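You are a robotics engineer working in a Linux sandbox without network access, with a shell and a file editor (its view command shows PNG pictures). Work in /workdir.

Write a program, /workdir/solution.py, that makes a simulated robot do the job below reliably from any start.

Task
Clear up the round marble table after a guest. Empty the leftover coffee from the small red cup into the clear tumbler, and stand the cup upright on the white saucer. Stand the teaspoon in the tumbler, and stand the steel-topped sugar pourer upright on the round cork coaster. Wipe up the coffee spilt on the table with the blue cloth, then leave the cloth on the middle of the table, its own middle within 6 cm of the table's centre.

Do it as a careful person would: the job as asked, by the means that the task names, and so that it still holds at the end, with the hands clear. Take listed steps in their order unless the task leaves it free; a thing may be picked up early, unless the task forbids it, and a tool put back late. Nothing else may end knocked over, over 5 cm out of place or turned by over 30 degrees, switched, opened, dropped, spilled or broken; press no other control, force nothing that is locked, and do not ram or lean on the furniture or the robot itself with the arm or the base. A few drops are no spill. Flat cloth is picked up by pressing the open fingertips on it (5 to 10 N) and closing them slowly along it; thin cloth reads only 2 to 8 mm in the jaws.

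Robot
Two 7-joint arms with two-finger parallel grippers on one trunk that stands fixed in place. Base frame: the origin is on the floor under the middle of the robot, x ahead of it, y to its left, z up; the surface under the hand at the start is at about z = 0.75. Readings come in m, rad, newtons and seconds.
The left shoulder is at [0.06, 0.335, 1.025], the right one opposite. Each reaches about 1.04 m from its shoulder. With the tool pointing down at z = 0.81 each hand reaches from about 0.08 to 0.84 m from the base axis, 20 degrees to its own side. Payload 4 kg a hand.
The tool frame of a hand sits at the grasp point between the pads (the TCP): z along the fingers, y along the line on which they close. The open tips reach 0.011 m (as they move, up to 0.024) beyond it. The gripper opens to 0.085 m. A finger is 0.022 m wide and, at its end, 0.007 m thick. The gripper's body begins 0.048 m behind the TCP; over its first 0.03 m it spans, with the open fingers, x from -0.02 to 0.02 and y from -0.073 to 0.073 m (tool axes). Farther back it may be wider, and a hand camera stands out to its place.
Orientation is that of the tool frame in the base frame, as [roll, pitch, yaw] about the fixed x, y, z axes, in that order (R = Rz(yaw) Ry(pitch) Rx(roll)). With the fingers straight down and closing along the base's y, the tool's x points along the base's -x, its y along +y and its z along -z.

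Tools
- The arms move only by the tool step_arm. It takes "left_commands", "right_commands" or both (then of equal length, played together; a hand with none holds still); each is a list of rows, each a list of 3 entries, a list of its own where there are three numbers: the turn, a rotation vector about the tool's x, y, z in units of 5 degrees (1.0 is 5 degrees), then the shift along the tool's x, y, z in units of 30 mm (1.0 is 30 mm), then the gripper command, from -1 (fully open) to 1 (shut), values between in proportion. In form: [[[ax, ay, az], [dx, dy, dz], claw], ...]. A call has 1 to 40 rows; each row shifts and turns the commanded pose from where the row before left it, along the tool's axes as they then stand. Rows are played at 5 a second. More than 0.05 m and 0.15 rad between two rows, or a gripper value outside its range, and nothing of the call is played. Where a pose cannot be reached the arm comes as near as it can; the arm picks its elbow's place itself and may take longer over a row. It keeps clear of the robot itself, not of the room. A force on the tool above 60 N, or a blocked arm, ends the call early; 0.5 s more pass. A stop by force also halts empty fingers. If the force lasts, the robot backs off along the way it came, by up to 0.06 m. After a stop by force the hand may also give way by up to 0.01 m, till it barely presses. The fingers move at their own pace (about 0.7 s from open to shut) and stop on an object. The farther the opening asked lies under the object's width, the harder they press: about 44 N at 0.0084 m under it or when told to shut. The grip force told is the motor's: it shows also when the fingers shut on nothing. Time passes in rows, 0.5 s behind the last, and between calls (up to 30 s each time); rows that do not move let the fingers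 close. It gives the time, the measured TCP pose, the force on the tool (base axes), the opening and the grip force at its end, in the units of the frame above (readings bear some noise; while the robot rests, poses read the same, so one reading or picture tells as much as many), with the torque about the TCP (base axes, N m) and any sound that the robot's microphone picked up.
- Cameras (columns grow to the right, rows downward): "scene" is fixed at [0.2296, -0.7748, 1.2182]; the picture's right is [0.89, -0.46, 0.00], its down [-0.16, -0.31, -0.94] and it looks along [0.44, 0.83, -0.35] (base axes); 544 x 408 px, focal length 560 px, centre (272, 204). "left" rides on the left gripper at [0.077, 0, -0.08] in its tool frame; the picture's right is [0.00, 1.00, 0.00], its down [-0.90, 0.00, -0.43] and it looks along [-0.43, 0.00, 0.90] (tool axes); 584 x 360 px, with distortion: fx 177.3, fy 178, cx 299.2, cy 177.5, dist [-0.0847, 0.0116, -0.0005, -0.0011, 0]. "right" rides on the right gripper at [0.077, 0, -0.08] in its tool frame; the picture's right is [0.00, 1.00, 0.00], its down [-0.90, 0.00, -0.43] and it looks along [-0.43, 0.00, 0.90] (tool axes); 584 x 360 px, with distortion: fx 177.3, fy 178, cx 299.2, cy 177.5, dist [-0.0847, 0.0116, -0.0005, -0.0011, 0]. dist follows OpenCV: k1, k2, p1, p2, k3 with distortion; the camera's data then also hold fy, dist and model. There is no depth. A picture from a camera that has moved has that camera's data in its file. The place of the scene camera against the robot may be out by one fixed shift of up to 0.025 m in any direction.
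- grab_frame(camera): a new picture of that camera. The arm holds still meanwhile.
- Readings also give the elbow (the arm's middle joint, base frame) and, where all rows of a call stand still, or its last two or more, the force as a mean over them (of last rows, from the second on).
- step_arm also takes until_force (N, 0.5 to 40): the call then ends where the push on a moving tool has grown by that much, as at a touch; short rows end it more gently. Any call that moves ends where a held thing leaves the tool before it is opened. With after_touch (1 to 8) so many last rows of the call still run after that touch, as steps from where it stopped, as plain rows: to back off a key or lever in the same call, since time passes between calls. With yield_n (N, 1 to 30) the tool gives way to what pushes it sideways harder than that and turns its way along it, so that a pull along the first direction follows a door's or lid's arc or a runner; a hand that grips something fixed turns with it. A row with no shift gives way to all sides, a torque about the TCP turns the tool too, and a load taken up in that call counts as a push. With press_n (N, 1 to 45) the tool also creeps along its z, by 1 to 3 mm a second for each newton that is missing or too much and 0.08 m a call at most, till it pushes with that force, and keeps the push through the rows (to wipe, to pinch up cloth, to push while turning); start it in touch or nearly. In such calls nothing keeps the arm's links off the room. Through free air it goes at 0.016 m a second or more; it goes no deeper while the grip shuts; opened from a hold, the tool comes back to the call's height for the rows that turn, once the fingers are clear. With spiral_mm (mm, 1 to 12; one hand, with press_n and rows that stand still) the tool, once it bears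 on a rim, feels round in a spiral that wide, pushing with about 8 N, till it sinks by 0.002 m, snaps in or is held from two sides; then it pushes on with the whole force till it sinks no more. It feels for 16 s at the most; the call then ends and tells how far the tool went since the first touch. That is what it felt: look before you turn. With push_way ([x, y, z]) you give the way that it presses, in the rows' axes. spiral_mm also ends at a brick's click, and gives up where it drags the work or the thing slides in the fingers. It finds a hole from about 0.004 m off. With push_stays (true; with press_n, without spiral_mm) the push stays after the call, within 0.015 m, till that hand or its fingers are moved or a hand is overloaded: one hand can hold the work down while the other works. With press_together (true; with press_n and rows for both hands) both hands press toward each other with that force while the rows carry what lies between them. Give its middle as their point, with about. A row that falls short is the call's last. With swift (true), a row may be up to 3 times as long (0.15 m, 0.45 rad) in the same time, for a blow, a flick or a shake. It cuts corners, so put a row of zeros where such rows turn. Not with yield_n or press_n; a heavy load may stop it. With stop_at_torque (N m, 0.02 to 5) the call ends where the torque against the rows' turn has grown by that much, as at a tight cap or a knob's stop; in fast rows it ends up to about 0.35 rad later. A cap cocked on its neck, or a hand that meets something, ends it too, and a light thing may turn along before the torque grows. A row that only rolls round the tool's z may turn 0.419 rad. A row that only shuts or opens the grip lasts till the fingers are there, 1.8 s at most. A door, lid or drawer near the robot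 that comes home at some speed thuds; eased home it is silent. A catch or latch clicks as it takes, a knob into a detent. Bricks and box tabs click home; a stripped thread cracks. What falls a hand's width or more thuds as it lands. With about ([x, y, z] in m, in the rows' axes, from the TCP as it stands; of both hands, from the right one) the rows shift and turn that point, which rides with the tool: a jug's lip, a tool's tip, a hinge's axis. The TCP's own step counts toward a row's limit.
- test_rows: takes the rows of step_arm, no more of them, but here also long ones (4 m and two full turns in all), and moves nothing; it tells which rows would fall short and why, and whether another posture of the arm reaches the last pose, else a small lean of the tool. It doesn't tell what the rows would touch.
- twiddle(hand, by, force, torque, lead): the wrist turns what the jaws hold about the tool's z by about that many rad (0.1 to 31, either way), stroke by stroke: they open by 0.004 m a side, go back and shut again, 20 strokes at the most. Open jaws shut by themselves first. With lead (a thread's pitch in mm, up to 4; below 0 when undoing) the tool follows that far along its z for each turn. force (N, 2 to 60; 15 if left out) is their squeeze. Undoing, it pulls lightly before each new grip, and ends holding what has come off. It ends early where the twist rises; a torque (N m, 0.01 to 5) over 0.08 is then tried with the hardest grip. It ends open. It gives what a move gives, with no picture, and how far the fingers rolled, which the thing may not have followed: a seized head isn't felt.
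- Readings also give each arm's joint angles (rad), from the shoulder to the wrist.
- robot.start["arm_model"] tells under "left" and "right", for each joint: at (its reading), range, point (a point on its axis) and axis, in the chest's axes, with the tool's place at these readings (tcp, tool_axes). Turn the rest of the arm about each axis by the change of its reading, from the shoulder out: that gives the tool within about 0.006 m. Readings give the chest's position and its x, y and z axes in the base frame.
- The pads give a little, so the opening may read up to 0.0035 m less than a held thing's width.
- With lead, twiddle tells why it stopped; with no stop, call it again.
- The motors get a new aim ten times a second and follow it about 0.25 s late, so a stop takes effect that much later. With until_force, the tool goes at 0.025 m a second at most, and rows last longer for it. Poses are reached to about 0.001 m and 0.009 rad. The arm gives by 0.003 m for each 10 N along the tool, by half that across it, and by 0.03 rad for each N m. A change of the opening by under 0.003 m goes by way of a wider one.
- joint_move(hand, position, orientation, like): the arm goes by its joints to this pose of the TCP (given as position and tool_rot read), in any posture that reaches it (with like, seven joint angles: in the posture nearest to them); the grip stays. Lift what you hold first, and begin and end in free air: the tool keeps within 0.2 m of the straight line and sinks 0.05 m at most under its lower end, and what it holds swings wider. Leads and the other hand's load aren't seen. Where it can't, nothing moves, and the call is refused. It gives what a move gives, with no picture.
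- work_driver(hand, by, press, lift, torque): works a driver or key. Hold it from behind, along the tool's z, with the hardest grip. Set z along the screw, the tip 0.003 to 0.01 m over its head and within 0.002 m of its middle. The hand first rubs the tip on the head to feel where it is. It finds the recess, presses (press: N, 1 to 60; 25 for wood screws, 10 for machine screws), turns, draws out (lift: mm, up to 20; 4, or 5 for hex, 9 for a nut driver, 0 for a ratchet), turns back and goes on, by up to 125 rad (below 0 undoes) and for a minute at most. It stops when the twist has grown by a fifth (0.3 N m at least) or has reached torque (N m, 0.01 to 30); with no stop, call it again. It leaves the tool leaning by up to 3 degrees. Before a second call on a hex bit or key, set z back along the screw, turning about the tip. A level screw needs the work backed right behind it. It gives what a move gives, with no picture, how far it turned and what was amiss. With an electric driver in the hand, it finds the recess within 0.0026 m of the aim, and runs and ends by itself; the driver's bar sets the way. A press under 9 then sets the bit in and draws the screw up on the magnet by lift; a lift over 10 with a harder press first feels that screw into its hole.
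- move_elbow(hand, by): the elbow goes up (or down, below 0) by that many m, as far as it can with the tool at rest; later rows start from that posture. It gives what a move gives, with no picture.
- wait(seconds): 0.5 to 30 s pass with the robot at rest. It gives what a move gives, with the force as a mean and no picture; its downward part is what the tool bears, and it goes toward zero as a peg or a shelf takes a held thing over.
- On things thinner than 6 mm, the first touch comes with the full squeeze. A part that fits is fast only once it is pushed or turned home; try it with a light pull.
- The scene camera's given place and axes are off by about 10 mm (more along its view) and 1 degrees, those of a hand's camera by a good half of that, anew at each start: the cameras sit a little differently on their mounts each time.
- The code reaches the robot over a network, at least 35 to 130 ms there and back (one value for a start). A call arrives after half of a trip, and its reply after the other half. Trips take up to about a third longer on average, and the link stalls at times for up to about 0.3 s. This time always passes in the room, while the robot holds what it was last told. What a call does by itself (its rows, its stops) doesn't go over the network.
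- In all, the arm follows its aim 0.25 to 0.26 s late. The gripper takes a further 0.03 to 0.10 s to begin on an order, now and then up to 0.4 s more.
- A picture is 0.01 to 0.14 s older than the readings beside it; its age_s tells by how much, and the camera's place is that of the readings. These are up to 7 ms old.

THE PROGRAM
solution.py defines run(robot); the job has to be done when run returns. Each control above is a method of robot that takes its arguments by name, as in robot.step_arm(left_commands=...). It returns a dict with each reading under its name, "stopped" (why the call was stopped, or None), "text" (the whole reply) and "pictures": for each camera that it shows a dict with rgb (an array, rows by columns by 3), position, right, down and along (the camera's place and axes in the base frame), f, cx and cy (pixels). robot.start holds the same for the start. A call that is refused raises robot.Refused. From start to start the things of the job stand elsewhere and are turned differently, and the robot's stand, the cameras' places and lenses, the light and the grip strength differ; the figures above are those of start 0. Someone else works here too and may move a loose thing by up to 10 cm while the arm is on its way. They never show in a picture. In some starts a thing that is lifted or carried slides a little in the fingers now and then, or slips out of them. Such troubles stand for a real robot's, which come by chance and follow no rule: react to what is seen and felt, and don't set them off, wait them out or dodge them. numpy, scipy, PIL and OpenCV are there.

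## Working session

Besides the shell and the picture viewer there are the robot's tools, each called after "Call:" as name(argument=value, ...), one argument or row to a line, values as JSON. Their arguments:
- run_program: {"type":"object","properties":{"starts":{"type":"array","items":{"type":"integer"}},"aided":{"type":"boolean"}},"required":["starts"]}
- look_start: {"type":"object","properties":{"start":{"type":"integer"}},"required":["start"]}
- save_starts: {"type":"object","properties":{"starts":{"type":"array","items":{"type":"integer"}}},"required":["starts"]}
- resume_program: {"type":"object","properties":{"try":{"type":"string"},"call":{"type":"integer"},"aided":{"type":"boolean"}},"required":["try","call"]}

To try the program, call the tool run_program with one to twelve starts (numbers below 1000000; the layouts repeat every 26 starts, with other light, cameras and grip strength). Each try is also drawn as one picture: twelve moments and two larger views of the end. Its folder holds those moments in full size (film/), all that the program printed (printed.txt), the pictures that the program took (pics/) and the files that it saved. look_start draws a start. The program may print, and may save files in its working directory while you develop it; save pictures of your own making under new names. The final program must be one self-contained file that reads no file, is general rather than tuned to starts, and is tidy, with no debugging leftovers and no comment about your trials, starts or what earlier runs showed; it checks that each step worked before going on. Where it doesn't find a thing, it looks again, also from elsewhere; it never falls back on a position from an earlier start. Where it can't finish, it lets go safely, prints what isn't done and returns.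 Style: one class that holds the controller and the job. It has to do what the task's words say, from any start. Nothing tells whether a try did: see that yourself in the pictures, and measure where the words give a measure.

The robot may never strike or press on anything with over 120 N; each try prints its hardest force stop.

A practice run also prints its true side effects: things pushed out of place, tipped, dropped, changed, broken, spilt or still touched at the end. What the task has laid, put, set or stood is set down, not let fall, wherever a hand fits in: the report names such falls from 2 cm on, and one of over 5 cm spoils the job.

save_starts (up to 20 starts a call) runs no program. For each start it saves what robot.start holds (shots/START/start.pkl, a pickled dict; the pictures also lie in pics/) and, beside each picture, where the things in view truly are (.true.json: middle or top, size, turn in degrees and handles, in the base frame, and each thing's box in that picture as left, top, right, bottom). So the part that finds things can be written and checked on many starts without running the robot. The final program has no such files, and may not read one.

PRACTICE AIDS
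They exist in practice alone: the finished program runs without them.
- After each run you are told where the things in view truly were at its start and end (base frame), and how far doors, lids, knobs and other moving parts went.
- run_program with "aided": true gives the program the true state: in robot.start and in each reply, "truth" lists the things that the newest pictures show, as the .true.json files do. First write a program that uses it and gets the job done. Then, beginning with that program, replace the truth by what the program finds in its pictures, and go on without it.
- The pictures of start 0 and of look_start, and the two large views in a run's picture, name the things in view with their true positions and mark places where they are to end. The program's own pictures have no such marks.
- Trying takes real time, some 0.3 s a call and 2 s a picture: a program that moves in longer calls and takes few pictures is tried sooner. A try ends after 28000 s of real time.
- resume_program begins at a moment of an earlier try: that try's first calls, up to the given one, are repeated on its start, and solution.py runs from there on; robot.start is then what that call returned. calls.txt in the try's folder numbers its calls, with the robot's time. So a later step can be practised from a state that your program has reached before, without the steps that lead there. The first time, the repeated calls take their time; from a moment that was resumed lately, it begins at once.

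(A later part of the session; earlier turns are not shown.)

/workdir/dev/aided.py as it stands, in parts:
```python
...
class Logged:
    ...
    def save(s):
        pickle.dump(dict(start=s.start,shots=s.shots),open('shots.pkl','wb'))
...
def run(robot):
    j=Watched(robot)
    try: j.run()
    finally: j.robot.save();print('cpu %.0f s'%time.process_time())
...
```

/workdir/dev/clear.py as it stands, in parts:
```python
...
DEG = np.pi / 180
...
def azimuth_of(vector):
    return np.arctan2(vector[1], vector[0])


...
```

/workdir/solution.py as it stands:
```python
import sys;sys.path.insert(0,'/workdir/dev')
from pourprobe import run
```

```bash
cd /workdir && sed -n 420,880p dev/clear.py
```

```text
        1.47, turning=True, origin=(0.047, 0, 0)),
    'standing spoon': pattern(
        both_sides(line((-0.018, 0.002, 0.056), (0.028, 0.0035, 0.122), 8)),
        [('dark', 0.1, line((-0.004, 0, 0.076), (0.028, 0, 0.122), 8))],
        0.65, turning=True, origin=(-0.03, 0, 0)),
    'tissue box': pattern(
        [*both_sides(line((-0.05, 0.115, 0.09), (0.05, 0.115, 0.09), 4)),
         *(line((x, -0.1, 0.09), (x, 0.1, 0.09), 8) for x in (-0.061, 0.061))],
        [('amber', 0.3, arc(0.04, 0.09, 7, 315)),
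         ('amber', 1, np.array([(x, y, 0.09) for x in (-0.05, 0.05) for y in (-0.1, -0.05, 0, 0.05, 0.1)])),
         ('amber', -0.5, np.array([(x, y, 0.09) for x in (-0.075, 0, 0.075) for y in (-0.13, 0.13)]))],
        1.0, turning=True),
}


def likeness(views, look, spots, yaws):
    """How well a pattern fits the pictures at each of the spots, turned by each of the yaws."""
    totals, counts = np.zeros((2, 1 + len(look.patches), len(spots)))
    points = np.concatenate([look.pieces.reshape(-1, 3), *(points for _, _, points in look.patches)]).astype(np.float32)
    splits = np.cumsum([2 * len(look.pieces), *(len(points) for _, _, points in look.patches)])[:-1]
    for view in views:
        offsets = view.position - spots
        axes = turn((np.arctan2(offsets[:, 1], offsets[:, 0]) if look.facing else yaws)[:, None] * Z).astype(np.float32)
        ends, *patches = np.split(project(view, points @ axes.transpose(0, 2, 1) + spots[:, None]), splits, 1)
        middles, (dx, dy) = (ends[:, ::2] + ends[:, 1::2]) / 2, (ends[:, 1::2] - ends[:, ::2]).transpose(2, 0, 1)
        edges = sample(view.edges, middles)
        along = (edges[..., 0] * (dy * dy - dx * dx) - edges[..., 1] * 2 * dx * dy) / (dx * dx + dy * dy + 0.5)
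        values = [along] + [factor * sample(view.maps[name], pixels) for (name, factor, _), pixels in zip(look.patches, patches)]
        weight = nearness(view, spots)
        for k, (value, pixels) in enumerate(zip(values, [middles, *patches])):
            clear = sample(view.clear, pixels)
            totals[k] += weight * (value * clear).mean(1)
            counts[k] += weight * clear.mean(1)
    return totals / np.maximum(counts, 0.7)


def best_fit(views, look, spots):
    """The pose, starting from one of the spots, at which a pattern fits best, and its score against the least."""
    def best(spots, yaws, count):
        scores = np.concatenate([likeness(views, look, spots[k:k + 1000], yaws[k:k + 1000]).sum(0)
                                 for k in range(0, len(spots), 1000)])
        order = np.argsort(-scores)[:count]
        return spots[order], yaws[order], scores[order]

    def spread(spots, yaws, shifts, turns):
        shape = (len(spots), len(shifts), len(turns))
        return (np.broadcast_to(spots[:, None, None] + shifts[:, None], (*shape, 3)).reshape(-1, 3),
                np.broadcast_to(yaws[:, None, None] + turns, shape).reshape(-1))

    fixed, yaws = len(spots) == 1, np.zeros(len(spots))
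    if look.turning:
        spots = spots[np.argsort(-likeness(views, look, spots, yaws)[1])[:400]]
        spots, yaws = spread(spots, yaws[:400], np.zeros((1, 3)), np.arange(0, 360, 6) * DEG)
    for count, step in ((40, 0.002), (4, 0.0007)):
        spots, yaws, _ = best(spots, yaws, count)
        shifts = level_grid(np.zeros(3), 0 if fixed else 2 * step, step).reshape(-1, 3)
        spots, yaws = spread(spots, yaws, shifts, np.arange(-2, 3) * 12 * step if look.turning else np.zeros(1))
    (spot,), (yaw,), (score,) = best(spots, yaws, 1)
    return pose(spot, turn(yaw * Z), look.origin), score / look.least


class TableClearer:
    """Looks at the table, plans each errand for a whole arm, and does the job step by step."""

    def __init__(self, robot):
        self.robot = robot
        self.state = robot.start
        chest = np.array(robot.start['chest position'])
        self.arms = {hand: arm_chain(robot.start['arm_model'][hand], chest) for hand in SIDE}
        self.openings = dict.fromkeys(SIDE, WIDE)
        self.mounts = {hand: np.zeros(6) for hand in SIDE}
        self.resting = set()
        self.hand = 'right'
        self.load = None        # name of the thing in the working hand
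        self.hold = None        # its pose in the tool frame
        self.centre = None
        self.things = {}        # name: pose of the middle of its foot
        self.spill = []         # points of the table that bear coffee
        self.poured = False
        self.doubt = None       # name of a thing to be looked for before going on
        self.alarms = {}        # where things were thought to be when a check of them failed

    # ---------------------------------------------------------------- moving

    def tool(self, hand=None):
        hand = hand or self.hand
        axes = Rotation.from_euler('xyz', self.state[f'{hand}_tool_rot']).as_matrix()
        return pose(np.array(self.state[f'{hand}_position']), axes)

    def joints(self, hand):
        return np.array(self.state[f'{hand}_joint angles'])

    def width(self):
        return self.state[f'{self.hand}_gripper_width']

    def play(self, steps, **options):
        """Play rows of (turn, shift, opening) and tell why they stopped, if they did."""
        rows = [[(spin / (5 * DEG)).tolist(), (shift / 0.03).tolist(), 1 - 2 * opening / WIDE]
                for spin, shift, opening in steps]
        for first in range(0, len(rows), 40):
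            self.state = self.robot.step_arm(**{f'{self.hand}_commands': rows[first:first + 40]}, **options)
            if self.state['stopped']:
                break
        return self.state['stopped']

    def travel(self, goals, pace=0.04, eased=False, **options):
        """Go straight from pose to pose, by `pace` metres a row at most."""
        steps, last = [], self.tool()
        for goal in goals:
            origin = last
            shift, spin = gap(origin, goal)
            rows = max(np.linalg.norm(shift) / pace, np.linalg.norm(spin) / min(5 * pace, 0.14))
            shares = np.linspace(0, 1, int(1.5 * rows + 2 if eased else rows + 1) + 1)[1:]
            for share in shares ** 2 * (3 - 2 * shares) if eased else shares:
                frame = advanced(origin, share * shift, share * spin)
                step, twist = gap(last, frame)
                steps.append((twist @ last[:3, :3], step @ last[:3, :3], self.openings[self.hand]))
                last = frame
        return self.play(steps, **options)

    def move(self, goals, **options):
        """Travel through free air and make sure of having arrived, with the load if there is one."""
        stopped = self.travel(goals, **options)
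        self.check_load()
        shift, spin = gap(self.tool(), goals[-1])
        if stopped or np.linalg.norm(shift) > 0.012 or np.linalg.norm(spin) > 0.1:
            raise RuntimeError(f'the {self.hand} hand fell short ({stopped or "out of reach"})')

    def touch(self, goal, force):
        """Creep toward a pose and tell whether the tool met something on the way."""
        stopped = self.travel([goal], pace=0.004, until_force=force)
        self.check_load()
        return bool(stopped)

    def set_fingers(self, opening, rows=1, **options):
        ramp = np.linspace(self.openings[self.hand], opening, rows + 1)[1:]
        self.openings[self.hand] = opening
        self.play([(np.zeros(3), np.zeros(3), float(value)) for value in ramp], **options)

    def swing(self, goal, like):
        """Go by the joints to a pose high above the table; where that is refused, first go part of the way straight."""
        if self.tool()[2, 3] < FREE_Z - 0.01:
            self.travel([raised(self.tool(), FREE_Z)])
        for _ in range(4):
            try:
                self.state = self.robot.joint_move(
                    hand=self.hand, position=goal[:3, 3].tolist(), like=[float(angle) for angle in like],
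                    orientation=Rotation.from_matrix(goal[:3, :3]).as_euler('xyz').tolist())
                return
            except self.robot.Refused:
                shift, spin = gap(self.tool(), goal)
                self.travel([raised(advanced(self.tool(), 0.35 * shift, 0.35 * spin), FREE_Z + 0.05)])
        raise RuntimeError(f'the {self.hand} arm finds no way to swing')

    def rest(self, hand):
        """Draw a hand back beside its shoulder."""
        if hand not in self.resting:
            working, self.hand = self.hand, hand
            self.swing(pose([0.3, 0.42 * SIDE[hand], 1.05], leaning(-25 * DEG * SIDE[hand], 35 * DEG)), REST_JOINTS)
            self.resting.add(hand)
            self.hand = working

    def use(self, hand):
        self.rest(OTHER[hand])
        self.resting.discard(hand)
        self.hand = hand

    def hold_of(self, name, tool):
        """The pose in the tool frame that a thing has once it is gripped from a tool pose."""
        if name == 'cloth':
            return pose(CLOTH_HANG * Z, leaning(0, 0))
        hold = np.linalg.inv(tool) @ self.things[name]
        if name in TALL:
            hold[1, 3] = 0      # the fingers centre a round thing
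        return hold

    def check_load(self):
        """Notice when the fingers have shut on nothing, and note where the load was last."""
        if self.load and self.width() < EMPTY:
            name, self.load = self.load, None
            self.things[name] = pose([*(self.tool() @ self.hold)[:2, 3], TABLE_Z], self.things[name][:3, :3])
            raise self.trouble(name, 'is not in the fingers')

    def trouble(self, name, words):
        """An error after which a thing has to be looked for."""
        self.doubt = name
        return RuntimeError(f'the {name} {words}')

    # -------------------------------------------------------------- planning

    def boxes(self, names):
        """Things as rounded boxes."""
        return np.array([(*self.things[name][:2, 3], azimuth_of(self.things[name][:, 0]), *OUTLINES[name][:3],
                          self.things[name][2, 3] + OUTLINES[name][3]) for name in names]).reshape(-1, 7)

    def obstacles(self, hand, ignore):
        """The wall behind the table, the robot's own parts and the things, as rounded boxes."""
        side = SIDE[hand]
        boxes = [(self.centre[0] + TABLE_RADIUS + 0.5, 0, 0, 0.5, 2, 0, 3),
                 (0.1, -0.42 * side, 0, 0.18, 0.06, 0.07, 1.5),
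                 (0.06, 0.335 * side, 0, 0, 0, 0.07, 1.09), (-0.05, 0, 0, 0.05, 0.1, 0.05, 2)]
        return np.vstack([boxes, self.boxes(name for name in self.things if name not in ignore)])

    def clearances(self, hand, joints, stage, holds):
        """For each posture, the room left to each obstacle and, last, to the table top."""
        tools, points, _ = forward(self.arms[hand], joints)
        own = hand_spheres(stage.opening)
        elbow, wrist = points[:, 3:4], points[:, 5:6]
        links = np.concatenate([elbow + (wrist - elbow) * np.linspace(0, 1, 5)[:, None],
                                (wrist + points[:, 6:7]) / 2], 1)
        centres = np.concatenate([own[:, :3] @ tools[:, :3, :3].transpose(0, 2, 1) + tools[:, None, :3, 3], links], 1)
        radii = np.concatenate([own[:, 3], np.full(6, 0.055)])
        above_table = (centres[:, 6:, 2] - radii[6:]).min(1) - TABLE_Z
        if stage.load:
            load, frames = np.array(LOADS[stage.load]), tools @ holds
            carried = load[:, :3] @ frames[:, :3, :3].transpose(0, 2, 1) + frames[:, None, :3, 3]
            centres, radii = np.concatenate([centres, carried], 1), np.concatenate([radii, load[:, 3]])
        boxes = self.obstacles(hand, (stage.load, *stage.ignore))
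        return np.column_stack([(box_distances(centres, boxes) - radii[:, None]).min(1), above_table])

    def rate(self, hand, routes, stage):
        """Follow the routes' newest legs with the arm's model; add what they cost and where they end."""
        arm = self.arms[hand]
        joints = np.array([route.joints for route in routes])
        holds = np.array([route.hold for route in routes])
        frames = np.array([[route.pose, *route.legs[-1]] for route in routes])
        effort, miss, jerk = np.zeros((3, len(routes)))
        margin, room = np.inf, np.inf
        # An errand is begun only with some reserve; a route may leave a tight spot if it gets no tighter.
        least_margin = np.minimum(joint_margins(arm, joints) - 0.01, 0.0 if self.load else 0.05)
        least_room = np.minimum(self.clearances(hand, joints, stage, holds) - 0.002, 0.0 if self.load else 0.003)
        for origin, goal in zip(frames.swapaxes(0, 1), frames.swapaxes(0, 1)[1:]):
            shift, spin = gap(origin, goal)
            count = int(max(np.linalg.norm(shift, axis=1).max() / 0.03, np.linalg.norm(spin, axis=1).max() / 0.2)) + 1
            for share in np.arange(1, count + 1) / count:
                before = joints
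                joints, error = inverse(arm, joints, advanced(origin, share * shift, share * spin), 2)
                change = np.abs(joints - before).max(1)
                asked = (np.linalg.norm(spin, axis=1) + np.linalg.norm(shift, axis=1) / 0.2) / count
                effort, miss, jerk = effort + change, np.maximum(miss, error), np.maximum(jerk, change / (asked + 0.02))
                margin = np.minimum(margin, joint_margins(arm, joints))
                room = np.minimum(room, self.clearances(hand, joints, stage, holds))
        costs = (0.25 * effort + np.maximum(jerk - 1.5, 0) + 0.04 * (joints[:, ::2] ** 2).sum(1)
                 + 4 * (np.maximum(1 - margin / 0.35, 0) ** 2).sum(1) + 6 * (np.maximum(1 - room / 0.035, 0) ** 2).sum(1))
        costs[(miss > 0.012) | (margin < least_margin).any(1) | (room < least_room).any(1)] = np.inf
        for route, cost, end in zip(routes, costs, joints):
            route.cost, route.joints, route.pose = route.cost + cost, end, route.legs[-1][-1]

    def entries(self, hand, routes, stage):
        """Versions of the routes that begin with a swing to above their first pose, in various postures."""
        arm = self.arms[hand]
        seeds = [[reach + 0.5 * swivel, 0.5, swivel, 1.5, *wrist] for reach, swivel in ((0, 0), (0.3, 0.6), (-0.9, 1.2), (0.6, -0.7))
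                 for wrist in ((0, 1, 0), (1.5, -1, -1.5), (-1.5, -1, 1.5))]
        goals = np.array([raised(route.legs[-1][0], FREE_Z) for route in routes]).repeat(len(seeds), 0)
        joints, error = inverse(arm, np.tile(seeds, (len(routes), 1)), goals, 25)
        joints = wrapped(joints)
        usable = (error < 0.001) & (joint_margins(arm, joints).min(1) > 0.1) & (forward(arm, joints)[1][:, 3, 2] > FREE_Z)
        usable &= self.clearances(hand, joints, stage, None).min(1) > 0.01
        result = []
        for k in np.flatnonzero(usable):
            route = routes[k // len(seeds)]
            cost = route.cost + 1.0 + 0.1 * np.abs(joints[k] - self.joints(hand)).max()
            result.append(Record(**{**vars(route), 'entry': (goals[k], joints[k]), 'pose': goals[k],
                                    'joints': joints[k], 'cost': cost}))
        return result

    def search(self, hand, stages):
        """Beam search for the cheapest way through the stages, one leg for each."""
        hold = self.hold if self.load else np.eye(4)
        routes = [Record(hand=hand, entry=None, pose=self.tool(hand), joints=self.joints(hand), hold=hold, legs=[], cost=0)]
        for stage in stages:
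            routes = list(islice((Record(**{**vars(route), 'legs': route.legs + [leg], 'cost': route.cost + cost})
                                  for route in routes for leg, cost in stage.options(route)), 2600))
            if stage is stages[0] and routes and not self.load:
                routes += self.entries(hand, routes, stage)
            if routes:
                self.rate(hand, routes, stage)
            routes = sorted((route for route in routes if route.cost < np.inf), key=lambda route: route.cost)[:40]
            for route in routes if stage.takes else ():
                route.hold = self.hold_of(stage.takes, route.pose)
        return routes[0] if routes else None

    def plan(self, stages, preferred=None):
        """The best route for the loaded hand, or else for the preferred one if it has any."""
        for hand in [self.hand] if self.load else [preferred, OTHER[preferred]]:
            route = self.search(hand, stages)
            if route:
                return route
        raise RuntimeError('there is no clear way for the arm')

    def begin(self, route):
        self.use(route.hand)
        if route.entry:
            self.swing(*route.entry)

    # ---------------------------------------------------------------- seeing

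    def view_of(self, hand, picture):
        """A picture with its camera, and a map of the pixels that the hand and its load leave clear."""
        view = Record(hand=hand, picture=picture, rgb=picture['rgb'].astype(np.float32))
        view.position, view.axes = mounted(picture, self.mounts[hand])
        rows, columns = view.rgb.shape[:2]
        grid = np.stack(np.meshgrid(np.arange(0.5, columns, 2), np.arange(0.5, rows, 2)), -1)
        rays = pixel_rays(picture, grid) @ view.axes
        spheres = camera_shade(self.state[f'{hand}_gripper_width'])
        if self.load:
            load = np.array(LOADS[self.load]) * [1, 1, 1, 1.2]
            load[:, :3] = placed(self.hold, load[:, :3])
            spheres = np.vstack([spheres, load])
        centres = placed(self.tool(hand), spheres[:, :3]) - view.position
        along = rays @ centres.T
        shaded = ((along > 0) & ((centres ** 2).sum(1) - along ** 2 < spheres[:, 3] ** 2)).any(-1)
        view.clear = cv2.resize(np.float32(~shaded), (columns, rows))
        return view

    def read(self, view):
        """Add the edge and colour maps to a view."""
        pixels = project(view, level_grid(self.centre, 0.7 * TABLE_RADIUS, 0.01))
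        colours = sample(view.rgb, pixels)[sample(view.clear, pixels) > 0.9]
        marble = colours[colours[:, 0] > 0.7 * np.percentile(colours[:, 0], 80)]
        view.edges, view.maps = edge_map(view.rgb), colour_maps(view.rgb, np.median(marble, 0))
        return view

    def find_table(self, views):
        """Roughly place the table: a disc that is brighter just inside its rim than just outside."""
        centres = level_grid(np.array([0.65, 0, TABLE_Z]), 0.3, 0.01).reshape(-1, 1, 3)
        score = 0
        for view in views:
            pale = np.log(blurred(view.rgb.min(2), 1.5) + 5)
            inner, outer = (project(view, centres + arc(TABLE_RADIUS + step, 0, 48)) for step in (-0.015, 0.015))
            step = (sample(pale, inner) - sample(pale, outer)).clip(-0.5, 0.8)
            score += (step * sample(view.clear, inner) * sample(view.clear, outer)).sum(1)
        self.centre = centres[score.argmax(), 0]

    def calibrate(self, views):
        """Fit the table's centre and the cameras' mounts to the table's rim in all the pictures."""
        def misfit(values):
            mounts = dict(zip(SIDE, values[2:].reshape(2, 6)))
            errors = [values[2:] / (2 * MOUNT_DOUBT)]
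            for view, (rays, scale) in zip(views, rims):
                position, axes = mounted(view.picture, mounts[view.hand])
                rays = rays @ axes
                spots = position[:2] + rays[:, :2] * (TABLE_Z - position[2]) / rays[:, 2:]
                pixels = (np.linalg.norm(spots - values[:2], axis=1) - TABLE_RADIUS) / scale - 0.2
                errors.append(np.sign(pixels) * np.sqrt(np.log1p((pixels / slack) ** 2)))
            return np.concatenate(errors)

        values = np.concatenate([self.centre[:2], *self.mounts.values()])
        for reach, slack in ((0.03, 4), (0.012, 1), (0.006, 0.5)):
            rims = [rim_pixels(view, self.centre, reach) for view in views]
            values = least_squares(misfit, values, x_scale=0.01, max_nfev=30).x
            self.centre = np.array([*values[:2], TABLE_Z])
            self.mounts = dict(zip(SIDE, values[2:].reshape(2, 6)))
            for view in views:
                view.position, view.axes = mounted(view.picture, self.mounts[view.hand])

    def look(self):
        reply = self.robot.grab_frame(camera=self.hand)
        return self.read(self.view_of(self.hand, reply['pictures'][self.hand]))

    def hand_for(self, point):
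        return 'left' if point[1] > self.centre[1] else 'right'

    def look_at(self, point, azimuth, hand):
        """Go high over the table and look at a point, facing about this way."""
        route = self.plan([self.viewing(point, azimuth)], hand)
        self.begin(route)
        self.move(route.legs[0], **self.gait())
        return self.look()

    def look_round(self, point):
        """Three views of a point; a loaded hand turns less for them, and comes back."""
        if not self.load:
            return [self.look_at(point, azimuth * DEG, self.hand_for(point)) for azimuth in (-55, 0, 55)]
        home = raised(self.tool(), FREE_Z)
        views = [self.look_at(point, azimuth_of(home[:, 0]) + swivel * DEG, self.hand) for swivel in (0, -20, 20)]
        self.move([home], **self.gait())
        return views

    def scan(self, swivel=0):
        """Views of the whole table, three from each hand."""
        return [self.look_at(self.centre + [ahead, side * aside, 0], side * (azimuth + swivel) * DEG, hand)
                for hand, side in SIDE.items()
                for ahead, aside, azimuth in ((-0.1, 0.19, -90), (0.06, 0.2, 0), (-0.2, 0.15, 0))]

    def unblocked(self, views, name=None):
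        """The views cut down to the table top, less the pixels in which other things may cover this one."""
        result = []
        for view in views:
            clear = view.clear * silhouette(view, self.centre + arc(TABLE_RADIUS - 0.008, 0, 90))
            for other, frame in self.things.items():
                if other not in (name, self.load):
                    clear *= 1 - silhouette(view, outline(other, frame))
            result.append(Record(**{**vars(view), 'clear': clear}))
        return result

    def spots(self, name, reach):
        """Free places on the table to try a thing at: close-set about its last one, and out to some reach."""
        spots = level_grid(self.centre, TABLE_RADIUS, 0.005).reshape(-1, 3)
        spots = spots[np.linalg.norm(spots - self.centre, axis=1) < TABLE_RADIUS - 0.015]
        others = [other for other in self.things if other in TALL and other not in (name, self.load)]
        if name in TALL and others:
            spots = spots[box_distances(spots, self.boxes(others)).min(1) > 0]
        if name not in self.things:
            return spots
        last = placed(self.things[name], PATTERNS[name].origin)
        distances = np.linalg.norm(spots - last, axis=1)
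        return np.vstack([spots[(distances > 0.02) & (distances < reach)], level_grid(last, 0.012, 0.002).reshape(-1, 3)])

    def fit_cloth(self, views):
        patch = largest_patch(views, 'blue', level_grid(self.centre + 0.008 * Z, TABLE_RADIUS, CELL))
        if len(patch) * CELL ** 2 < 0.004:
            return None
        middle, (length, width), degrees = cv2.minAreaRect(patch[:, :2].astype(np.float32))
        yaw = (degrees + 90 * (width > length)) * DEG
        last = azimuth_of(self.things.get('cloth', np.eye(4))[:, 0])
        return pose(np.array([*middle, TABLE_Z]), turn((last + wrapped(2 * (yaw - last)) / 2) * Z))

    def fit(self, name, views, reach):
        """The pose at which the views show a thing within some reach of its last place, or None."""
        if name in FLAT:
            views = self.unblocked(views, name)
        if name == 'cloth':
            return self.fit_cloth(views)
        looks = [name, 'pourer cap'] if name == 'pourer' and not reach else [name]
        frame, merit = max((best_fit(views, PATTERNS[look], self.spots(name, reach)) for look in looks), key=lambda fit: fit[1])
        expected = name in self.things and apart(frame, self.things[name]) < SAME_PLACE
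        if merit < (0.75 if expected else 1):
            return None
        if name == 'cup':
            turned, merit = best_fit(views, PATTERNS['cup handle'], frame[None, :3, 3])
            if merit > 1 or not expected:
                return turned
        return pose(frame[:3, 3], self.things[name][:3, :3]) if expected and not PATTERNS[name].turning else frame

    def loose(self):
        """The things that should be found standing or lying on their own, the tall ones first."""
        return [name for name in TALL + FLAT
                if name != self.load and not (name == 'spoon' and 'standing spoon' in self.things)]

    def shown(self, name, views):
        """Whether the views have all of a thing's last place in them."""
        return name in self.things and coverage(views, outline(name, self.things[name])) > 0.9

    def spoon_stands(self, views):
        """Look for the spoon's handle rising out of the tumbler, and note it if it is there."""
        frame, merit = best_fit(views, PATTERNS['standing spoon'], self.things['tumbler'][None, :3, 3])
        last = self.things.get('spoon')
        expected = last is not None and apart(frame, last) < 0.05 and frame[:, 0] @ last[:, 0] < -0.9
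        if merit < (0.6 if expected else 1):
            return False
        self.things['standing spoon'] = frame
        self.things.pop('spoon', None)
        return True

    def locate(self, views, wanted):
        """Find the wanted things anywhere and the others near their places; return the wanted ones not found."""
        missing = []
        for name in self.loose():
            if name in wanted or self.shown(name, views):
                frame = self.fit(name, views, SHOVE)
```

```bash
cd /workdir && sed -n 880,1345p dev/clear.py
```

```text
                frame = self.fit(name, views, SHOVE)
                if frame is None and name in wanted and name in self.things:
                    frame = self.fit(name, views, np.inf)
                if frame is not None:
                    self.things[name] = frame
                elif name in wanted:
                    missing.append(name)
        return missing

    def seek(self, name):
        """Look for a thing from several sides, first about its last place and then all over the table."""
        def shows(views):
            return not self.locate(views, [name]) or (name == 'spoon' and 'tumbler' in self.things and self.spoon_stands(views))

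        if name in self.things and shows(self.look_round(self.things[name][:3, 3])):
            return
        if self.load or not shows(self.scan(30)):
            self.things.pop(name, None)
            raise RuntimeError(f'the {name} is not to be seen')

    def sighting(self, name, view):
        """A thing's pose if a close view shows it about where it should be, or else None."""
        frame = self.fit(name, [view], 0)
        return frame if frame is not None and apart(frame, self.things[name]) < 2 * SAME_PLACE else None

    def insist(self, name, holds, words):
        """Stop when a check of a thing fails, unless a search since the same alarm found it unmoved."""
        earlier = self.alarms.get((name, words))
        if not holds and (earlier is None or apart(earlier, self.things[name]) > SAME_PLACE):
            self.alarms[name, words] = self.things[name]
            raise self.trouble(name, words)

    def follow(self, name, frames, words, view=None):
        """Look at a thing from here, and set poses that were made for its last place to where it is now."""
        expected, seen = self.things[name], self.sighting(name, view or self.look())
        self.insist(name, seen is not None, words)
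        if seen is None:
            return frames
        self.things[name] = seen
        if np.linalg.norm(gap(expected, seen)[1]) > 14 * DEG:
            raise RuntimeError(f'the {name} is turned otherwise than it seemed')
        return [seen @ np.linalg.inv(expected) @ frame for frame in frames]

    def cloth_is_below(self):
        """Whether the middle of the cloth's last place is still blue."""
        view = self.look()
        pixels = project(view, placed(self.things['cloth'], level_grid(0.01 * Z, 1, 0.2) * [0.05, 0.025, 1]))
        clear = sample(view.clear, pixels)
        return (clear * sample(view.maps['blue'], pixels)).sum() >= 0.75 * clear.sum()

    def find_spill(self, views, material, middle, reach):
        patch = largest_patch(self.unblocked(views), material, level_grid(middle, reach, CELL))
        self.spill = patch if len(patch) * CELL ** 2 > 0.0002 else patch[:0]

    def survey(self):
        """Place the table, correct the cameras by its rim, and find the things and the spill."""
        views = [self.view_of(hand, self.robot.start['pictures'][hand]) for hand in SIDE]
        self.find_table(views)
        views = [self.read(view) for view in views] + self.scan()
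        self.calibrate(views)
        for again in (True, False):
            missing = self.locate(views, self.loose())
            self.find_spill(views, 'amber', self.centre, TABLE_RADIUS)
            if not again or (len(self.spill) and not missing):
                break
            views += self.scan(30)

    def cup_is_empty(self):
        """Whether the floor of the held cup shows instead of black coffee."""
        view = self.look()
        floor = placed(self.tool() @ self.hold, np.array([arc(radius, 0.008, 12) for radius in (0.004, 0.008, 0.012)]))
        return sample(view.maps['black'], project(view, floor)).mean() < 0.25

    # ------------------------------------------------- ways to do each errand

    def viewing(self, point, azimuth):
        """Poses high over the table that have a point in view, facing about one way; a load is kept upright."""
        def options(route):
            if not self.load:
                for swivel in np.arange(-120, 121, 20) * DEG:
                    yield [vantage(pose((FREE_Z + 0.02) * Z, leaning(azimuth + swivel, 20 * DEG)), point)], 3 * abs(swivel)
            else:
                yield [route.pose, raised(route.pose, FREE_Z)], 20
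                level = route.hold[:3, :3].T
                for swivel, drop in product(np.array([-20, 0, 20]) * DEG, (0, 0.04, 0.08)):
                    axes = turn((azimuth + swivel - azimuth_of(level[:, 0])) * Z) @ level
                    goal = vantage(pose((FREE_Z - drop) * Z, axes), point)
                    yield [raised(route.pose, goal[2, 3]), goal], 3 * abs(swivel) + 12 * drop
        return stage(options, self.openings[self.hand], load=self.load)

    def grasping_round(self, name):
        """Slanting grasps across the cup, with the handle clear of the fingers, or across the pourer's neck."""
        def options(route):
            frame = self.things[name]
            if name == 'cup':
                ways = [(azimuth_of(frame[:, 0]) + offset * DEG, ((offset + 90) % 180 - 90) ** 2 / 1500)
                        for offset in (-46, -32, -16, 0, 16, 32, 46, 146, 162, 180, 198, 214)]
            else:
                ways = [(azimuth * DEG, 0) for azimuth in range(-120, 121, 24)]
            for (azimuth, cost), tilt in product(ways, GRIP_TILTS[name]):
                grasp = pose(frame[:3, 3] + GRIP_HEIGHT[name] * Z, leaning(azimuth, tilt * DEG), 0.005 * Z)
                yield [backed(grasp, 0.1), grasp], cost + max(40 - tilt, 0) / 10
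        return stage(options, WIDE, takes=name, ignore=[name, 'saucer' if name == 'cup' else 'coaster'])

    def grasping_spoon(self):
        """Grasps from above across the handle, leaning aside where something stands close."""
        def options(route):
            frame = self.things['spoon']
            point = frame[:3, 3] + SPOON_GRIP * frame[:3, 0]
            for flip in (0, np.pi):
                for roll, pitch in product((0, -8, 8, -14, 14, -20, 20), (0, -12, 12)):
                    axes = frame[:3, :3] @ turn(np.array([roll, pitch, 0]) * DEG) @ leaning(flip, 0)
                    grasp = pose(point + 0.003 * Z, axes, fingertip_reach(SPOON_OPENING) * Z)
                    above = backed(grasp, 0.1)
                    yield [vantage(shifted(above, 0.02 * Z), frame[:3, 3]), above, grasp], (roll ** 2 + 3 * pitch ** 2) / 100
        return stage(options, SPOON_OPENING, takes='spoon', ignore=['spoon', 'cloth'])

    def grasping_cloth(self):
        """Pinches in the middle of the cloth, across its length if that can be."""
        def options(route):
            frame = self.things['cloth']
            for offset, lean in product(np.arange(0, 360, 30) * DEG, CLOTH_LEANS[:3]):
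                grasp = pose(frame[:3, 3] + 0.02 * Z, leaning(azimuth_of(frame[:, 0]) + offset, 0) @ turn(lean))
                above = shifted(grasp, 0.17 * Z)
                yield [vantage(above, frame[:3, 3]), above, grasp], 2 * abs(np.sin(offset)) + 12 * np.linalg.norm(lean)
        return stage(options, WIDE, takes='cloth', ignore=['cloth'])

    def tipping(self):
        """Ways to tip the cup about its lip, with neither handle nor finger under the stream."""
        def options(route):
            rim = self.things['tumbler'][:3, 3] + TUMBLER_RIM[1] * Z
            facing = azimuth_of(route.pose[:, 2])
            handle = azimuth_of((route.pose @ route.hold)[:, 0])
            to_tool = np.linalg.inv(route.hold)
            for offset in np.array([-56, -28, 0, 28, 56]) * DEG:
                side = facing + offset - handle
                if abs(wrapped(side)) < 38 * DEG:
                    continue
                lip = CUP_RIM[0] * heading(side) + CUP_RIM[1] * Z
                for swivel in np.arange(-150, 151, 25) * DEG:
                    way = heading(facing + offset + swivel)
                    upright = turn((handle + swivel) * Z)
                    arc = [pose(rim + height * Z - 0.013 * way, turn(angle * DEG * np.cross(Z, way)) @ upright, lip) @ to_tool
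                           for angle, height in POUR_ARC]
                    yield [raised(route.pose, arc[0][2, 3]), vantage(arc[0], rim), *arc], 0
        return stage(options, 0.06, load='cup')

    def righting(self):
        """Back along the arc that the cup was tipped on."""
        return stage(lambda route: [(route.legs[-1][-2:1:-1], 0)], 0.06, load='cup')

    def seating(self, name, base):
        """Ways to carry the load upright and lower it onto the saucer or the coaster."""
        def options(route):
            point = self.things[base][:3, 3] + SEAT_HEIGHT * Z
            yaw = azimuth_of((route.pose @ route.hold)[:, 0])
            for swivel in np.arange(-160, 161, 20) * DEG:
                down = pose(point, turn((yaw + swivel) * Z)) @ np.linalg.inv(route.hold)
                for lift in (0.06, 0.11, 0.16):
                    above = shifted(down, lift * Z)
                    yield [raised(route.pose, above[2, 3]), vantage(above, point), above, down], 5 * lift
        return stage(options, 0.06, load=name, ignore=[base])

    def parking(self):
        """Ways to set the load down on a free, dry spot, near where it was taken from if that can be."""
        def options(route):
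            origin = self.things[self.load]
            yaw = azimuth_of((route.pose @ route.hold)[:, 0])
            for point in level_grid(np.array([*origin[:2, 3], TABLE_Z]), 0.24, 0.04).reshape(-1, 3):
                wet = len(self.spill) and np.linalg.norm(self.spill - point, axis=1).min() < 0.08
                if wet or np.linalg.norm(point - self.centre) > TABLE_RADIUS - 0.06:
                    continue
                for swivel in (0, wrapped(azimuth_of(origin[:, 0]) - yaw), -0.6, 0.6):
                    down = pose(point, turn((yaw + swivel) * Z)) @ np.linalg.inv(route.hold)
                    above = shifted(down, 0.12 * Z)
                    yield [raised(route.pose, above[2, 3]), above, down], 15 * apart(down @ route.hold, origin)
        return stage(options, self.width(), load=self.load)

    def dipping(self):
        """Ways to lower the spoon bowl first into the tumbler, leaning away from where the cloth will work."""
        def options(route):
            floor = self.things['tumbler'][:3, 3] + TUMBLER_FLOOR * Z
            busy = np.vstack([self.spill, self.centre])
            to_tool = np.linalg.inv(route.hold)
            for yaw in np.arange(-180, 180, 15) * DEG:
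                level = pose(floor + 0.15 * Z, turn(yaw * Z)) @ to_tool
                down = pose(floor + 0.01 * heading(yaw), turn(yaw * Z) @ turn(73 * DEG * Y), SPOON_TIP) @ to_tool
                room = np.linalg.norm(busy - (floor - 0.06 * heading(yaw)), axis=1).min()
                yield [raised(route.pose, level[2, 3]), vantage(level, floor + 0.06 * Z), shifted(down, 0.11 * Z), down], \
                    25 * max(0.13 - room, 0)
        return stage(options, 0.01, load='spoon', ignore=['tumbler'])

    def wiping(self):
        """Ways to set the cloth down beside the spill and rub it broadside to and fro over it."""
        def options(route):
            for swivel in np.arange(-150, 151, 30) * DEG:
                yaw = azimuth_of(route.pose[:, 0]) + swivel
                flat = turn(yaw * Z)
                low, high = np.percentile(self.spill @ flat, [1, 99], axis=0)
                lane, reach, _ = np.maximum((high - low) / 2 - [0.03, 0.005, 0], [0.012, 0.04, 0])
                track = np.array([(0, reach + 0.055, 0), (0, -reach, 0), (lane, reach, 0), (lane / 2, -reach, 0),
                                  (-lane, reach, 0), (-lane, -reach, 0)])
                for way, aside in product((1, -1), (0, -0.02, 0.02, -0.04, 0.04)):
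                    points = ((low + high) / 2 + way * track + aside * X) @ flat.T
                    if np.linalg.norm(points - self.centre, axis=1).max() > TABLE_RADIUS - 0.03:
                        continue
                    for lean in CLOTH_LEANS[:3]:
                        strokes = [pose(point + WIPE_HEIGHT * Z, leaning(yaw, 0) @ turn(lean)) for point in points]
                        yield [raised(route.pose, FREE_Z), raised(strokes[0], FREE_Z), *strokes], \
                            2000 * aside ** 2 + 6 * np.linalg.norm(lean)
        return stage(options, 0.012, load='cloth')

    def laying(self):
        """Ways to lay the cloth down at or near the table's centre."""
        def options(route):
            spots = [np.zeros(3)] + [reach * heading(way * DEG) for reach in (0.018, 0.034, 0.046, 0.13) for way in range(0, 360, 45)]
            for swivel, spot, lean in product(np.arange(-150, 151, 30) * DEG, spots, CLOTH_LEANS):
                down = pose(self.centre + spot + WIPE_HEIGHT * Z, leaning(azimuth_of(route.pose[:, 0]) + swivel, 0) @ turn(lean))
                yield [raised(route.pose, FREE_Z), raised(down, FREE_Z), down], 2000 * spot @ spot + 4 * np.linalg.norm(lean)
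        return stage(options, CLOTH_RELEASE, load='cloth')

    def leaving(self, opening, ignore):
        """Back off along the fingers, then up."""
        def options(route):
            away = backed(route.pose, 0.1)
            yield [away, raised(away, FREE_Z)], 0
        return stage(options, opening, ignore=ignore)

    # ---------------------------------------------------------------- errands

    def approach(self, name, stages):
        """Go to where the best route has a thing in view, and return the rest of the route set to where it now is."""
        route = self.plan(stages, self.hand_for(self.things[name][:3, 3]))
        self.begin(route)
        if not self.load:
            self.set_fingers(stages[0].opening)
        seen_from = 2 if self.load else 1
        self.move(route.legs[0][:seen_from], **self.gait())
        view = self.look()
        for other in TALL:
            if other not in (name, self.load) and self.shown(other, [view]):
                self.insist(other, self.sighting(other, view) is not None, f'is not seen beside the {name}')
        return self.follow(name, route.legs[0][seen_from:], 'is not where it was', view)

    def gait(self):
        """Speed for the load in hand."""
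        if self.load == 'cup' and not self.poured:
            return {'pace': 0.025, 'eased': True}
        return {'pace': 0.035, 'eased': True} if self.load else {'pace': 0.04}

    def grip(self, name, rows=1, **options):
        """Shut the fingers on a thing and note how it lies in them."""
        opening = self.openings[self.hand]
        self.set_fingers(0, rows, **options)
        if not GRIP_WIDTHS[name][0] < self.width() < GRIP_WIDTHS[name][1]:
            self.set_fingers(opening)
            raise self.trouble(name, 'was missed by the fingers')
        self.load, self.hold = name, self.hold_of(name, self.tool())

    def release(self, opening, height, rows=1):
        """Note that the load rests at some height over the table, open the fingers and draw them back."""
        frame = self.tool() @ self.hold
        self.things[self.load] = pose(np.array([*frame[:2, 3], TABLE_Z + height]), turn(azimuth_of(frame[:, 0]) * Z))
        self.load = None
        self.set_fingers(opening, rows)
        self.move([backed(self.tool(), 0.1)], pace=0.02, eased=True)

    def pick_round(self, name, later):
        grasp, = self.approach(name, [self.grasping_round(name), *later])
        self.move([backed(grasp, 0.055)], pace=0.03)
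        grasp, = self.follow(name, [grasp], 'is not before the fingers')
        if self.touch(grasp, 4):
            raise self.trouble(name, 'was met early by a finger')
        self.follow(name, [], 'is not between the fingers')
        self.grip(name)

    def lower(self, above, down):
        """Bring the load down until it touches, and tell whether it did."""
        self.move([above, shifted(down, 0.03 * Z)], **self.gait())
        return self.touch(shifted(down, -0.02 * Z), 3)

    def lower_onto(self, base, stages):
        """Bring the load down on or in another thing, which has to be met at the right height."""
        above, down = self.approach(base, stages)
        if not self.lower(above, down):
            raise self.trouble(base, f'is not under the {self.load}')
        self.insist(base, abs(self.tool()[2, 3] - down[2, 3]) < CONTACT_SLACK[base], f'meets the {self.load} at the wrong height')

    def stand_on(self, name, base):
        """Stand the load on the saucer or the coaster and see where both are then."""
        self.lower_onto(base, [self.seating(name, base), self.leaving(WIDE, [name, base])])
        self.release(WIDE, SEAT_HEIGHT)
        view = self.look()
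        for thing in (name, base):
            self.follow(thing, [], 'is not where it was left', view)

    def pour(self, later):
        """Tip the cup over the tumbler, let it run out, right it again and look into it."""
        arc = self.approach('tumbler', [self.tipping(), self.righting(), *later])
        self.move(arc[:1], **self.gait())
        try:
            self.move(arc[1:3], pace=0.014)
            arc = self.follow('tumbler', arc, 'is not under the lip')
            self.move(arc[3:], pace=0.03)     # a slow trickle would run down the outside of the cup
            self.state = self.robot.wait(seconds=1.5)
        finally:
            reached = np.argmin([np.linalg.norm(gap(self.tool(), frame)[1]) for frame in arc])
            self.move(arc[:max(reached, 1)][::-1], pace=0.024)
        self.poured = self.cup_is_empty()

    def clear_cup(self):
        later = [self.seating('cup', 'saucer'), self.leaving(WIDE, ['cup', 'saucer'])]
        if not self.load:
            self.pick_round('cup', later if self.poured else [self.tipping(), self.righting(), *later])
        if not self.poured:
            self.pour(later)
        if not self.poured:
            raise RuntimeError('there is still coffee in the cup')
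        self.stand_on('cup', 'saucer')

    def pick_spoon(self, later):
        above, grasp = self.approach('spoon', [self.grasping_spoon(), *later])
        self.move([above, backed(grasp, 0.012)], pace=0.03)
        if not self.touch(shifted(backed(grasp, -0.003), -0.008 * Z), 3):
            raise RuntimeError('the fingers did not reach the table')
        self.insist('spoon', self.sighting('spoon', self.look()) is not None, 'is not between the fingers')
        if abs(grasp[2, 1]) > 0.05:
            # Leaning fingers rise from the table as they near each other.
            self.set_fingers(0.014)
            self.touch(shifted(self.tool(), -0.007 * Z), 3)
        self.travel([shifted(self.tool(), 0.0003 * Z)])
        self.grip('spoon')
        self.move([backed(self.tool(), 0.09)], pace=0.02, eased=True)

    def clear_spoon(self):
        later = [self.dipping(), self.leaving(SPOON_OPENING, ['spoon', 'tumbler'])]
        if not self.load:
            self.pick_spoon(later)
        self.lower_onto('tumbler', later)
        self.release(SPOON_OPENING, 0)
        if not self.spoon_stands([self.look()]):
            raise self.trouble('spoon', 'is not seen standing in the tumbler')

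    def clear_pourer(self):
        if not self.load:
            self.pick_round('pourer', [self.seating('pourer', 'coaster'), self.leaving(WIDE, ['pourer', 'coaster'])])
        self.stand_on('pourer', 'coaster')

    def pick_cloth(self, later):
        above, grasp = self.approach('cloth', [self.grasping_cloth(), *later])
        self.move([above, shifted(grasp, 0.025 * Z)])
        if not self.touch(shifted(grasp, -0.015 * Z), 4):
            raise RuntimeError('the fingers did not reach the cloth')
        self.insist('cloth', self.cloth_is_below(), 'is not under the fingers')
        self.set_fingers(WIDE, 3, press_n=7)
        self.grip('cloth', 12, press_n=7)

    def wipe(self):
        lift, above, *strokes = self.plan([self.wiping(), self.laying()]).legs[0]
        self.move([lift])
        if not self.lower(above, strokes[0]):
            raise RuntimeError('the cloth did not reach the table')
        sunk = self.tool()[2, 3] - strokes[0][2, 3]
        self.travel([shifted(stroke, sunk * Z) for stroke in strokes[1:]], pace=0.012, press_n=6)
        self.check_load()

    def clear_spill(self):
        """Pinch up the cloth, wipe what coffee there is, lay the cloth in the middle and look over the table."""
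        wet = len(self.spill) > 0
        if not self.load:
            self.pick_cloth([self.wiping(), self.laying()] if wet else [self.laying()])
        if wet:
            self.wipe()
        lift, above, down = self.plan([self.laying()]).legs[0]
        self.move([lift])
        self.lower(above, down)
        self.release(CLOTH_RELEASE, 0, 5)
        views = self.scan()
        missing = self.locate(views, self.loose())
        if wet:
            self.find_spill(views, 'stain', self.spill.mean(0), 0.12)
        if 'cloth' in missing:
            raise self.trouble('cloth', 'is not where it was left')

    # ---------------------------------------------------------------- the job

    def seated(self, name, base):
        return self.load != name and apart(self.things[name], self.things[base]) < 0.02

    def tidy(self):
        """Whether the spill is gone and the cloth lies in the middle."""
        off_centre = np.linalg.norm(self.things['cloth'][:3, 3] - self.centre)
        return self.load != 'cloth' and not len(self.spill) and off_centre < 0.053

    def get_clear(self):
        """Raise the working hand from whatever it was at, and open it unless it holds something."""
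        if not self.load and self.tool()[2, 3] < 0.9:
            self.travel([backed(self.tool(), 0.07)], pace=0.02)
        self.travel([raised(self.tool(), FREE_Z)], pace=0.02)
        if not self.load:
            self.set_fingers(WIDE)

    def put_back(self):
        """Set the load down on the table."""
        opening = min(self.width() + 0.025, WIDE)
        lift, above, down = self.plan([self.parking(), self.leaving(opening, [self.load])]).legs[0]
        self.move([lift], **self.gait())
        self.lower(above, down)
        self.release(opening, 0)

    def start_afresh(self):
        """Empty the hand and look over the whole table again."""
        if self.load:
            self.put_back()
        self.locate(self.scan(), self.loose())

    def safely(self, step, *arguments):
        """Do a step and tell whether it went through; after trouble the hand is drawn clear."""
        try:
            step(*arguments)
            return True
        except (RuntimeError, self.robot.Refused) as trouble:
            print(f'Trouble: {trouble}.')
            self.get_clear()
            return False

    def unknown(self, errand):
        """The things that have to be looked for before an errand can be judged or done."""
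        return [name for name in self.loose() if name == self.doubt or (name in errand.things and name not in self.things)]

    def done(self, errand):
        return not self.unknown(errand) and errand.holds()

    def attempt(self, errand):
        unknown, self.doubt = self.unknown(errand), None
        for name in unknown:
            self.seek(name)
        if not self.done(errand):
            errand.do()

    def run(self):
        errands = [
            Record(words='empty the cup and stand it on the saucer', things=['cup', 'tumbler', 'saucer'],
                   do=self.clear_cup, holds=lambda: self.poured and self.seated('cup', 'saucer')),
            Record(words='stand the teaspoon in the tumbler', things=['spoon', 'tumbler'],
                   do=self.clear_spoon, holds=lambda: 'standing spoon' in self.things),
            Record(words='stand the sugar pourer on the coaster', things=['pourer', 'coaster'],
                   do=self.clear_pourer, holds=lambda: self.seated('pourer', 'coaster')),
            Record(words='wipe up the spill and leave the cloth in the middle', things=['cloth'],
                   do=self.clear_spill, holds=self.tidy)]
        tries = {errand.words: ATTEMPTS for errand in errands}
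        if self.safely(self.survey):
            # The last errand ends with a look over the whole table, so a second round mends what that shows.
            for errand in errands + errands:
                while tries[errand.words] and self.load in (None, errand.things[0]) and not self.done(errand):
                    tries[errand.words] -= 1
                    if not self.safely(self.attempt, errand) and not (self.doubt and tries[errand.words]):
                        self.safely(self.start_afresh)
        for hand in SIDE:
            self.safely(self.rest, hand)
        undone = [errand.words for errand in errands if not self.done(errand)]
        print('Not done: ' + '; '.join(undone) + '.' if undone else 'The table is cleared.')


def run(robot):
    TableClearer(robot).run()
```

```bash
cd /workdir && cat >> dev/aided.py <<'EOF'
class Steep(Watched):
    """Dev only: the rarely chosen grasps are made the cheapest."""
    def grasping_round(s,name):
        st=super().grasping_round(name);base=st.options
        def options(route):
            for leg,cost in base(route):
                tilt=np.arccos(-leg[-1][2,2])/DEG
                if name=='cup':
                    off=abs((np.degrees(azimuth_of(s.things['cup'][:,0])-azimuth_of(leg[-1][:,2]))+90)%180-90)
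                    yield leg,(0 if tilt<20 else 6 if tilt<30 else 30)+(0 if off>33 else 5)
                else: yield leg,(0 if tilt<30 else 30)
        st.options=options;return st
def run_steep(robot):
    j=Steep(robot)
    try: j.run()
    finally: j.robot.save();print('cpu %.0f s'%time.process_time())
EOF
printf "import sys;sys.path.insert(0,'/workdir/dev')\nfrom aided import run_steep as run\n" > solution.py; cat tools/per.sh; cat /tmp/t8.py
```

```text
#!/bin/bash
# usage: per.sh run... : perception lines
for r in "$@"; do echo "== $r"; grep -E "LOCATE|SEEN|BELOW|CONTACT|EMPTY|STANDS|SPILL|INHAND|TROUBLE|REFUSED|FAILED" /workdir/runs/$r/log.txt | sed "s/'//g; s/  */ /g; s/SEEN True | //; s/UNDISTURBED True |/U/; s/INHAND/H/; s/ tilt / t/; s/ yaw / y/; s/\. / /g; s/\.\]/]/" | tr '\n' ';' | cut -c1-${W:-2500}; echo; done
import sys;sys.path.insert(0,'/workdir/dev')
from data import *;from clear import *
ims=[]
for run in sys.argv[1:]:
    W=[];tilt=None
    for i,x,j,V,T in replay(run):
        if x['who'].startswith('look<look<follow<pour'): tilt=j.tool()@j.hold
        if 'scan' in x['who'] and i>8 and len(W)<6 and 'tumbler' in j.things and 'cloth' in j.things and np.linalg.norm(j.things['cloth'][:3,3]-j.centre)<.08: W.append(V());keep=dict(j.things)
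    j.things=keep;j.load=None
    t=j.things['tumbler'][:3,3];g=level_grid(t,.14,.0012)
    U=j.unblocked(W);tot=0;cnt=0
    for v in U:
        px=project(v,g);w=sample(v.clear,px)*nearness(v,g)**3;c=sample(v.rgb,px);c=c/np.percentile(v.rgb.reshape(-1,3),90,axis=0)*210
        tot=tot+c*w[...,None];cnt=cnt+w
    im=(tot/np.maximum(cnt,1e-6)[...,None]).clip(0,255).astype(np.uint8).copy()
    if tilt is not None:
        d=-tilt[:2,2]/np.linalg.norm(tilt[:2,2]);cv2.line(im,(117,117),(int(117+d[1]*25),int(117+d[0]*25)),(0,255,0),1)
    cv2.putText(im,run,(2,12),0,.4,(255,0,0));ims.append(im)
sheet(ims,6)
```

Call:
run_program(
  starts=[52,58,60],
  aided=true,
)

```text
start 52: the program ran to its end; ended at 275 s after 115 calls; force stops 0; side effects: none; picture: runs/026_start52/film.png
truly, at the start (base frame, m): espresso cup middle [0.608, -0.295, 0.778], turned 150.0 degrees; tumbler middle [0.618, -0.113, 0.796], turned 118.0 degrees; saucer middle [0.773, -0.195, 0.76], turned -6.0 degrees; teaspoon middle [0.461, -0.126, 0.757], turned -157.0 degrees; sugar pourer middle [0.739, 0.284, 0.817], turned -174.0 degrees; coaster middle [0.611, 0.222, 0.753], turned 6.0 degrees; microfibre cloth middle [0.426, 0.197, 0.757]; round marble table top [0.603, 0.05, 0.75], turned -90.0 degrees
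truly, at the end (base frame, m): espresso cup middle [0.768, -0.198, 0.784], turned -165.0 degrees; tumbler middle [0.618, -0.113, 0.796], turned 118.0 degrees; saucer middle [0.773, -0.195, 0.76], turned -6.0 degrees; teaspoon middle [0.628, -0.121, 0.817], turned 137.0 degrees; sugar pourer middle [0.616, 0.219, 0.823], turned 166.0 degrees; coaster middle [0.611, 0.222, 0.753], turned 6.0 degrees; microfibre cloth middle [0.605, 0.052, 0.774]; round marble table top [0.603, 0.05, 0.75], turned -90.0 degrees
Trouble: the coaster is not where it was left.
The table is cleared.
cpu 50 s

start 58: the program ran to its end; ended at 282 s after 113 calls; force stops 0; side effects: none; picture: runs/026_start58/film.png
truly, at the start (base frame, m): espresso cup middle [0.568, -0.261, 0.778], turned 134.0 degrees; tumbler middle [0.521, 0.008, 0.796], turned 135.0 degrees; saucer middle [0.729, -0.187, 0.76], turned -178.0 degrees; teaspoon middle [0.315, -0.129, 0.757], turned -50.0 degrees; sugar pourer middle [0.73, 0.375, 0.817], turned 9.0 degrees; coaster middle [0.703, 0.139, 0.753], turned 45.0 degrees; microfibre cloth middle [0.426, 0.197, 0.757]; round marble table top [0.603, 0.05, 0.75], turned -90.0 degrees
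truly, at the end (base frame, m): espresso cup middle [0.718, -0.19, 0.784], turned -177.0 degrees; tumbler middle [0.521, 0.008, 0.796], turned 135.0 degrees; saucer middle [0.729, -0.187, 0.76], turned -178.0 degrees; teaspoon middle [0.518, 0.021, 0.817], turned -60.0 degrees; sugar pourer middle [0.709, 0.138, 0.823], turned -11.0 degrees; coaster middle [0.703, 0.139, 0.753], turned 45.0 degrees; microfibre cloth middle [0.621, 0.047, 0.776]; round marble table top [0.603, 0.05, 0.75], turned -90.0 degrees
Trouble: the coaster is not where it was left.
The table is cleared.
cpu 52 s

start 60: the program ran to its end; ended at 550 s after 215 calls; force stops 0; side effects: none; picture: runs/026_start60/film.png
truly, at the start (base frame, m): espresso cup middle [0.575, -0.229, 0.778], turned 4.0 degrees; tumbler middle [0.537, 0.004, 0.796], turned 20.0 degrees; saucer middle [0.867, -0.172, 0.76], turned 9.0 degrees; teaspoon middle [0.447, -0.17, 0.757], turned -19.0 degrees; sugar pourer middle [0.642, 0.318, 0.817], turned -172.0 degrees; coaster middle [0.769, 0.322, 0.753], turned -132.0 degrees; microfibre cloth middle [0.476, 0.197, 0.757]; round marble table top [0.653, 0.05, 0.75], turned -90.0 degrees
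truly, at the end (base frame, m): espresso cup middle [0.575, -0.229, 0.778], turned 4.0 degrees; tumbler middle [0.537, 0.004, 0.796], turned 20.0 degrees; saucer middle [0.867, -0.172, 0.76], turned 9.0 degrees; teaspoon middle [0.536, 0.017, 0.817], turned -77.0 degrees; sugar pourer middle [0.772, 0.324, 0.823], turned -171.0 degrees; coaster middle [0.769, 0.322, 0.753], turned -132.0 degrees; microfibre cloth middle [0.662, 0.07, 0.774]; round marble table top [0.653, 0.05, 0.75], turned -90.0 degrees
Trouble: there is no clear way for the arm.
Trouble: there is no clear way for the arm.
Trouble: there is no clear way for the arm.
Trouble: there is no clear way for the arm.
Trouble: there is no clear way for the arm.
Trouble: there is no clear way for the arm.
Trouble: there is no clear way for the arm.
Trouble: the coaster is not where it was left.
Not done: empty the cup and stand it on the saucer.
cpu 132 s
```

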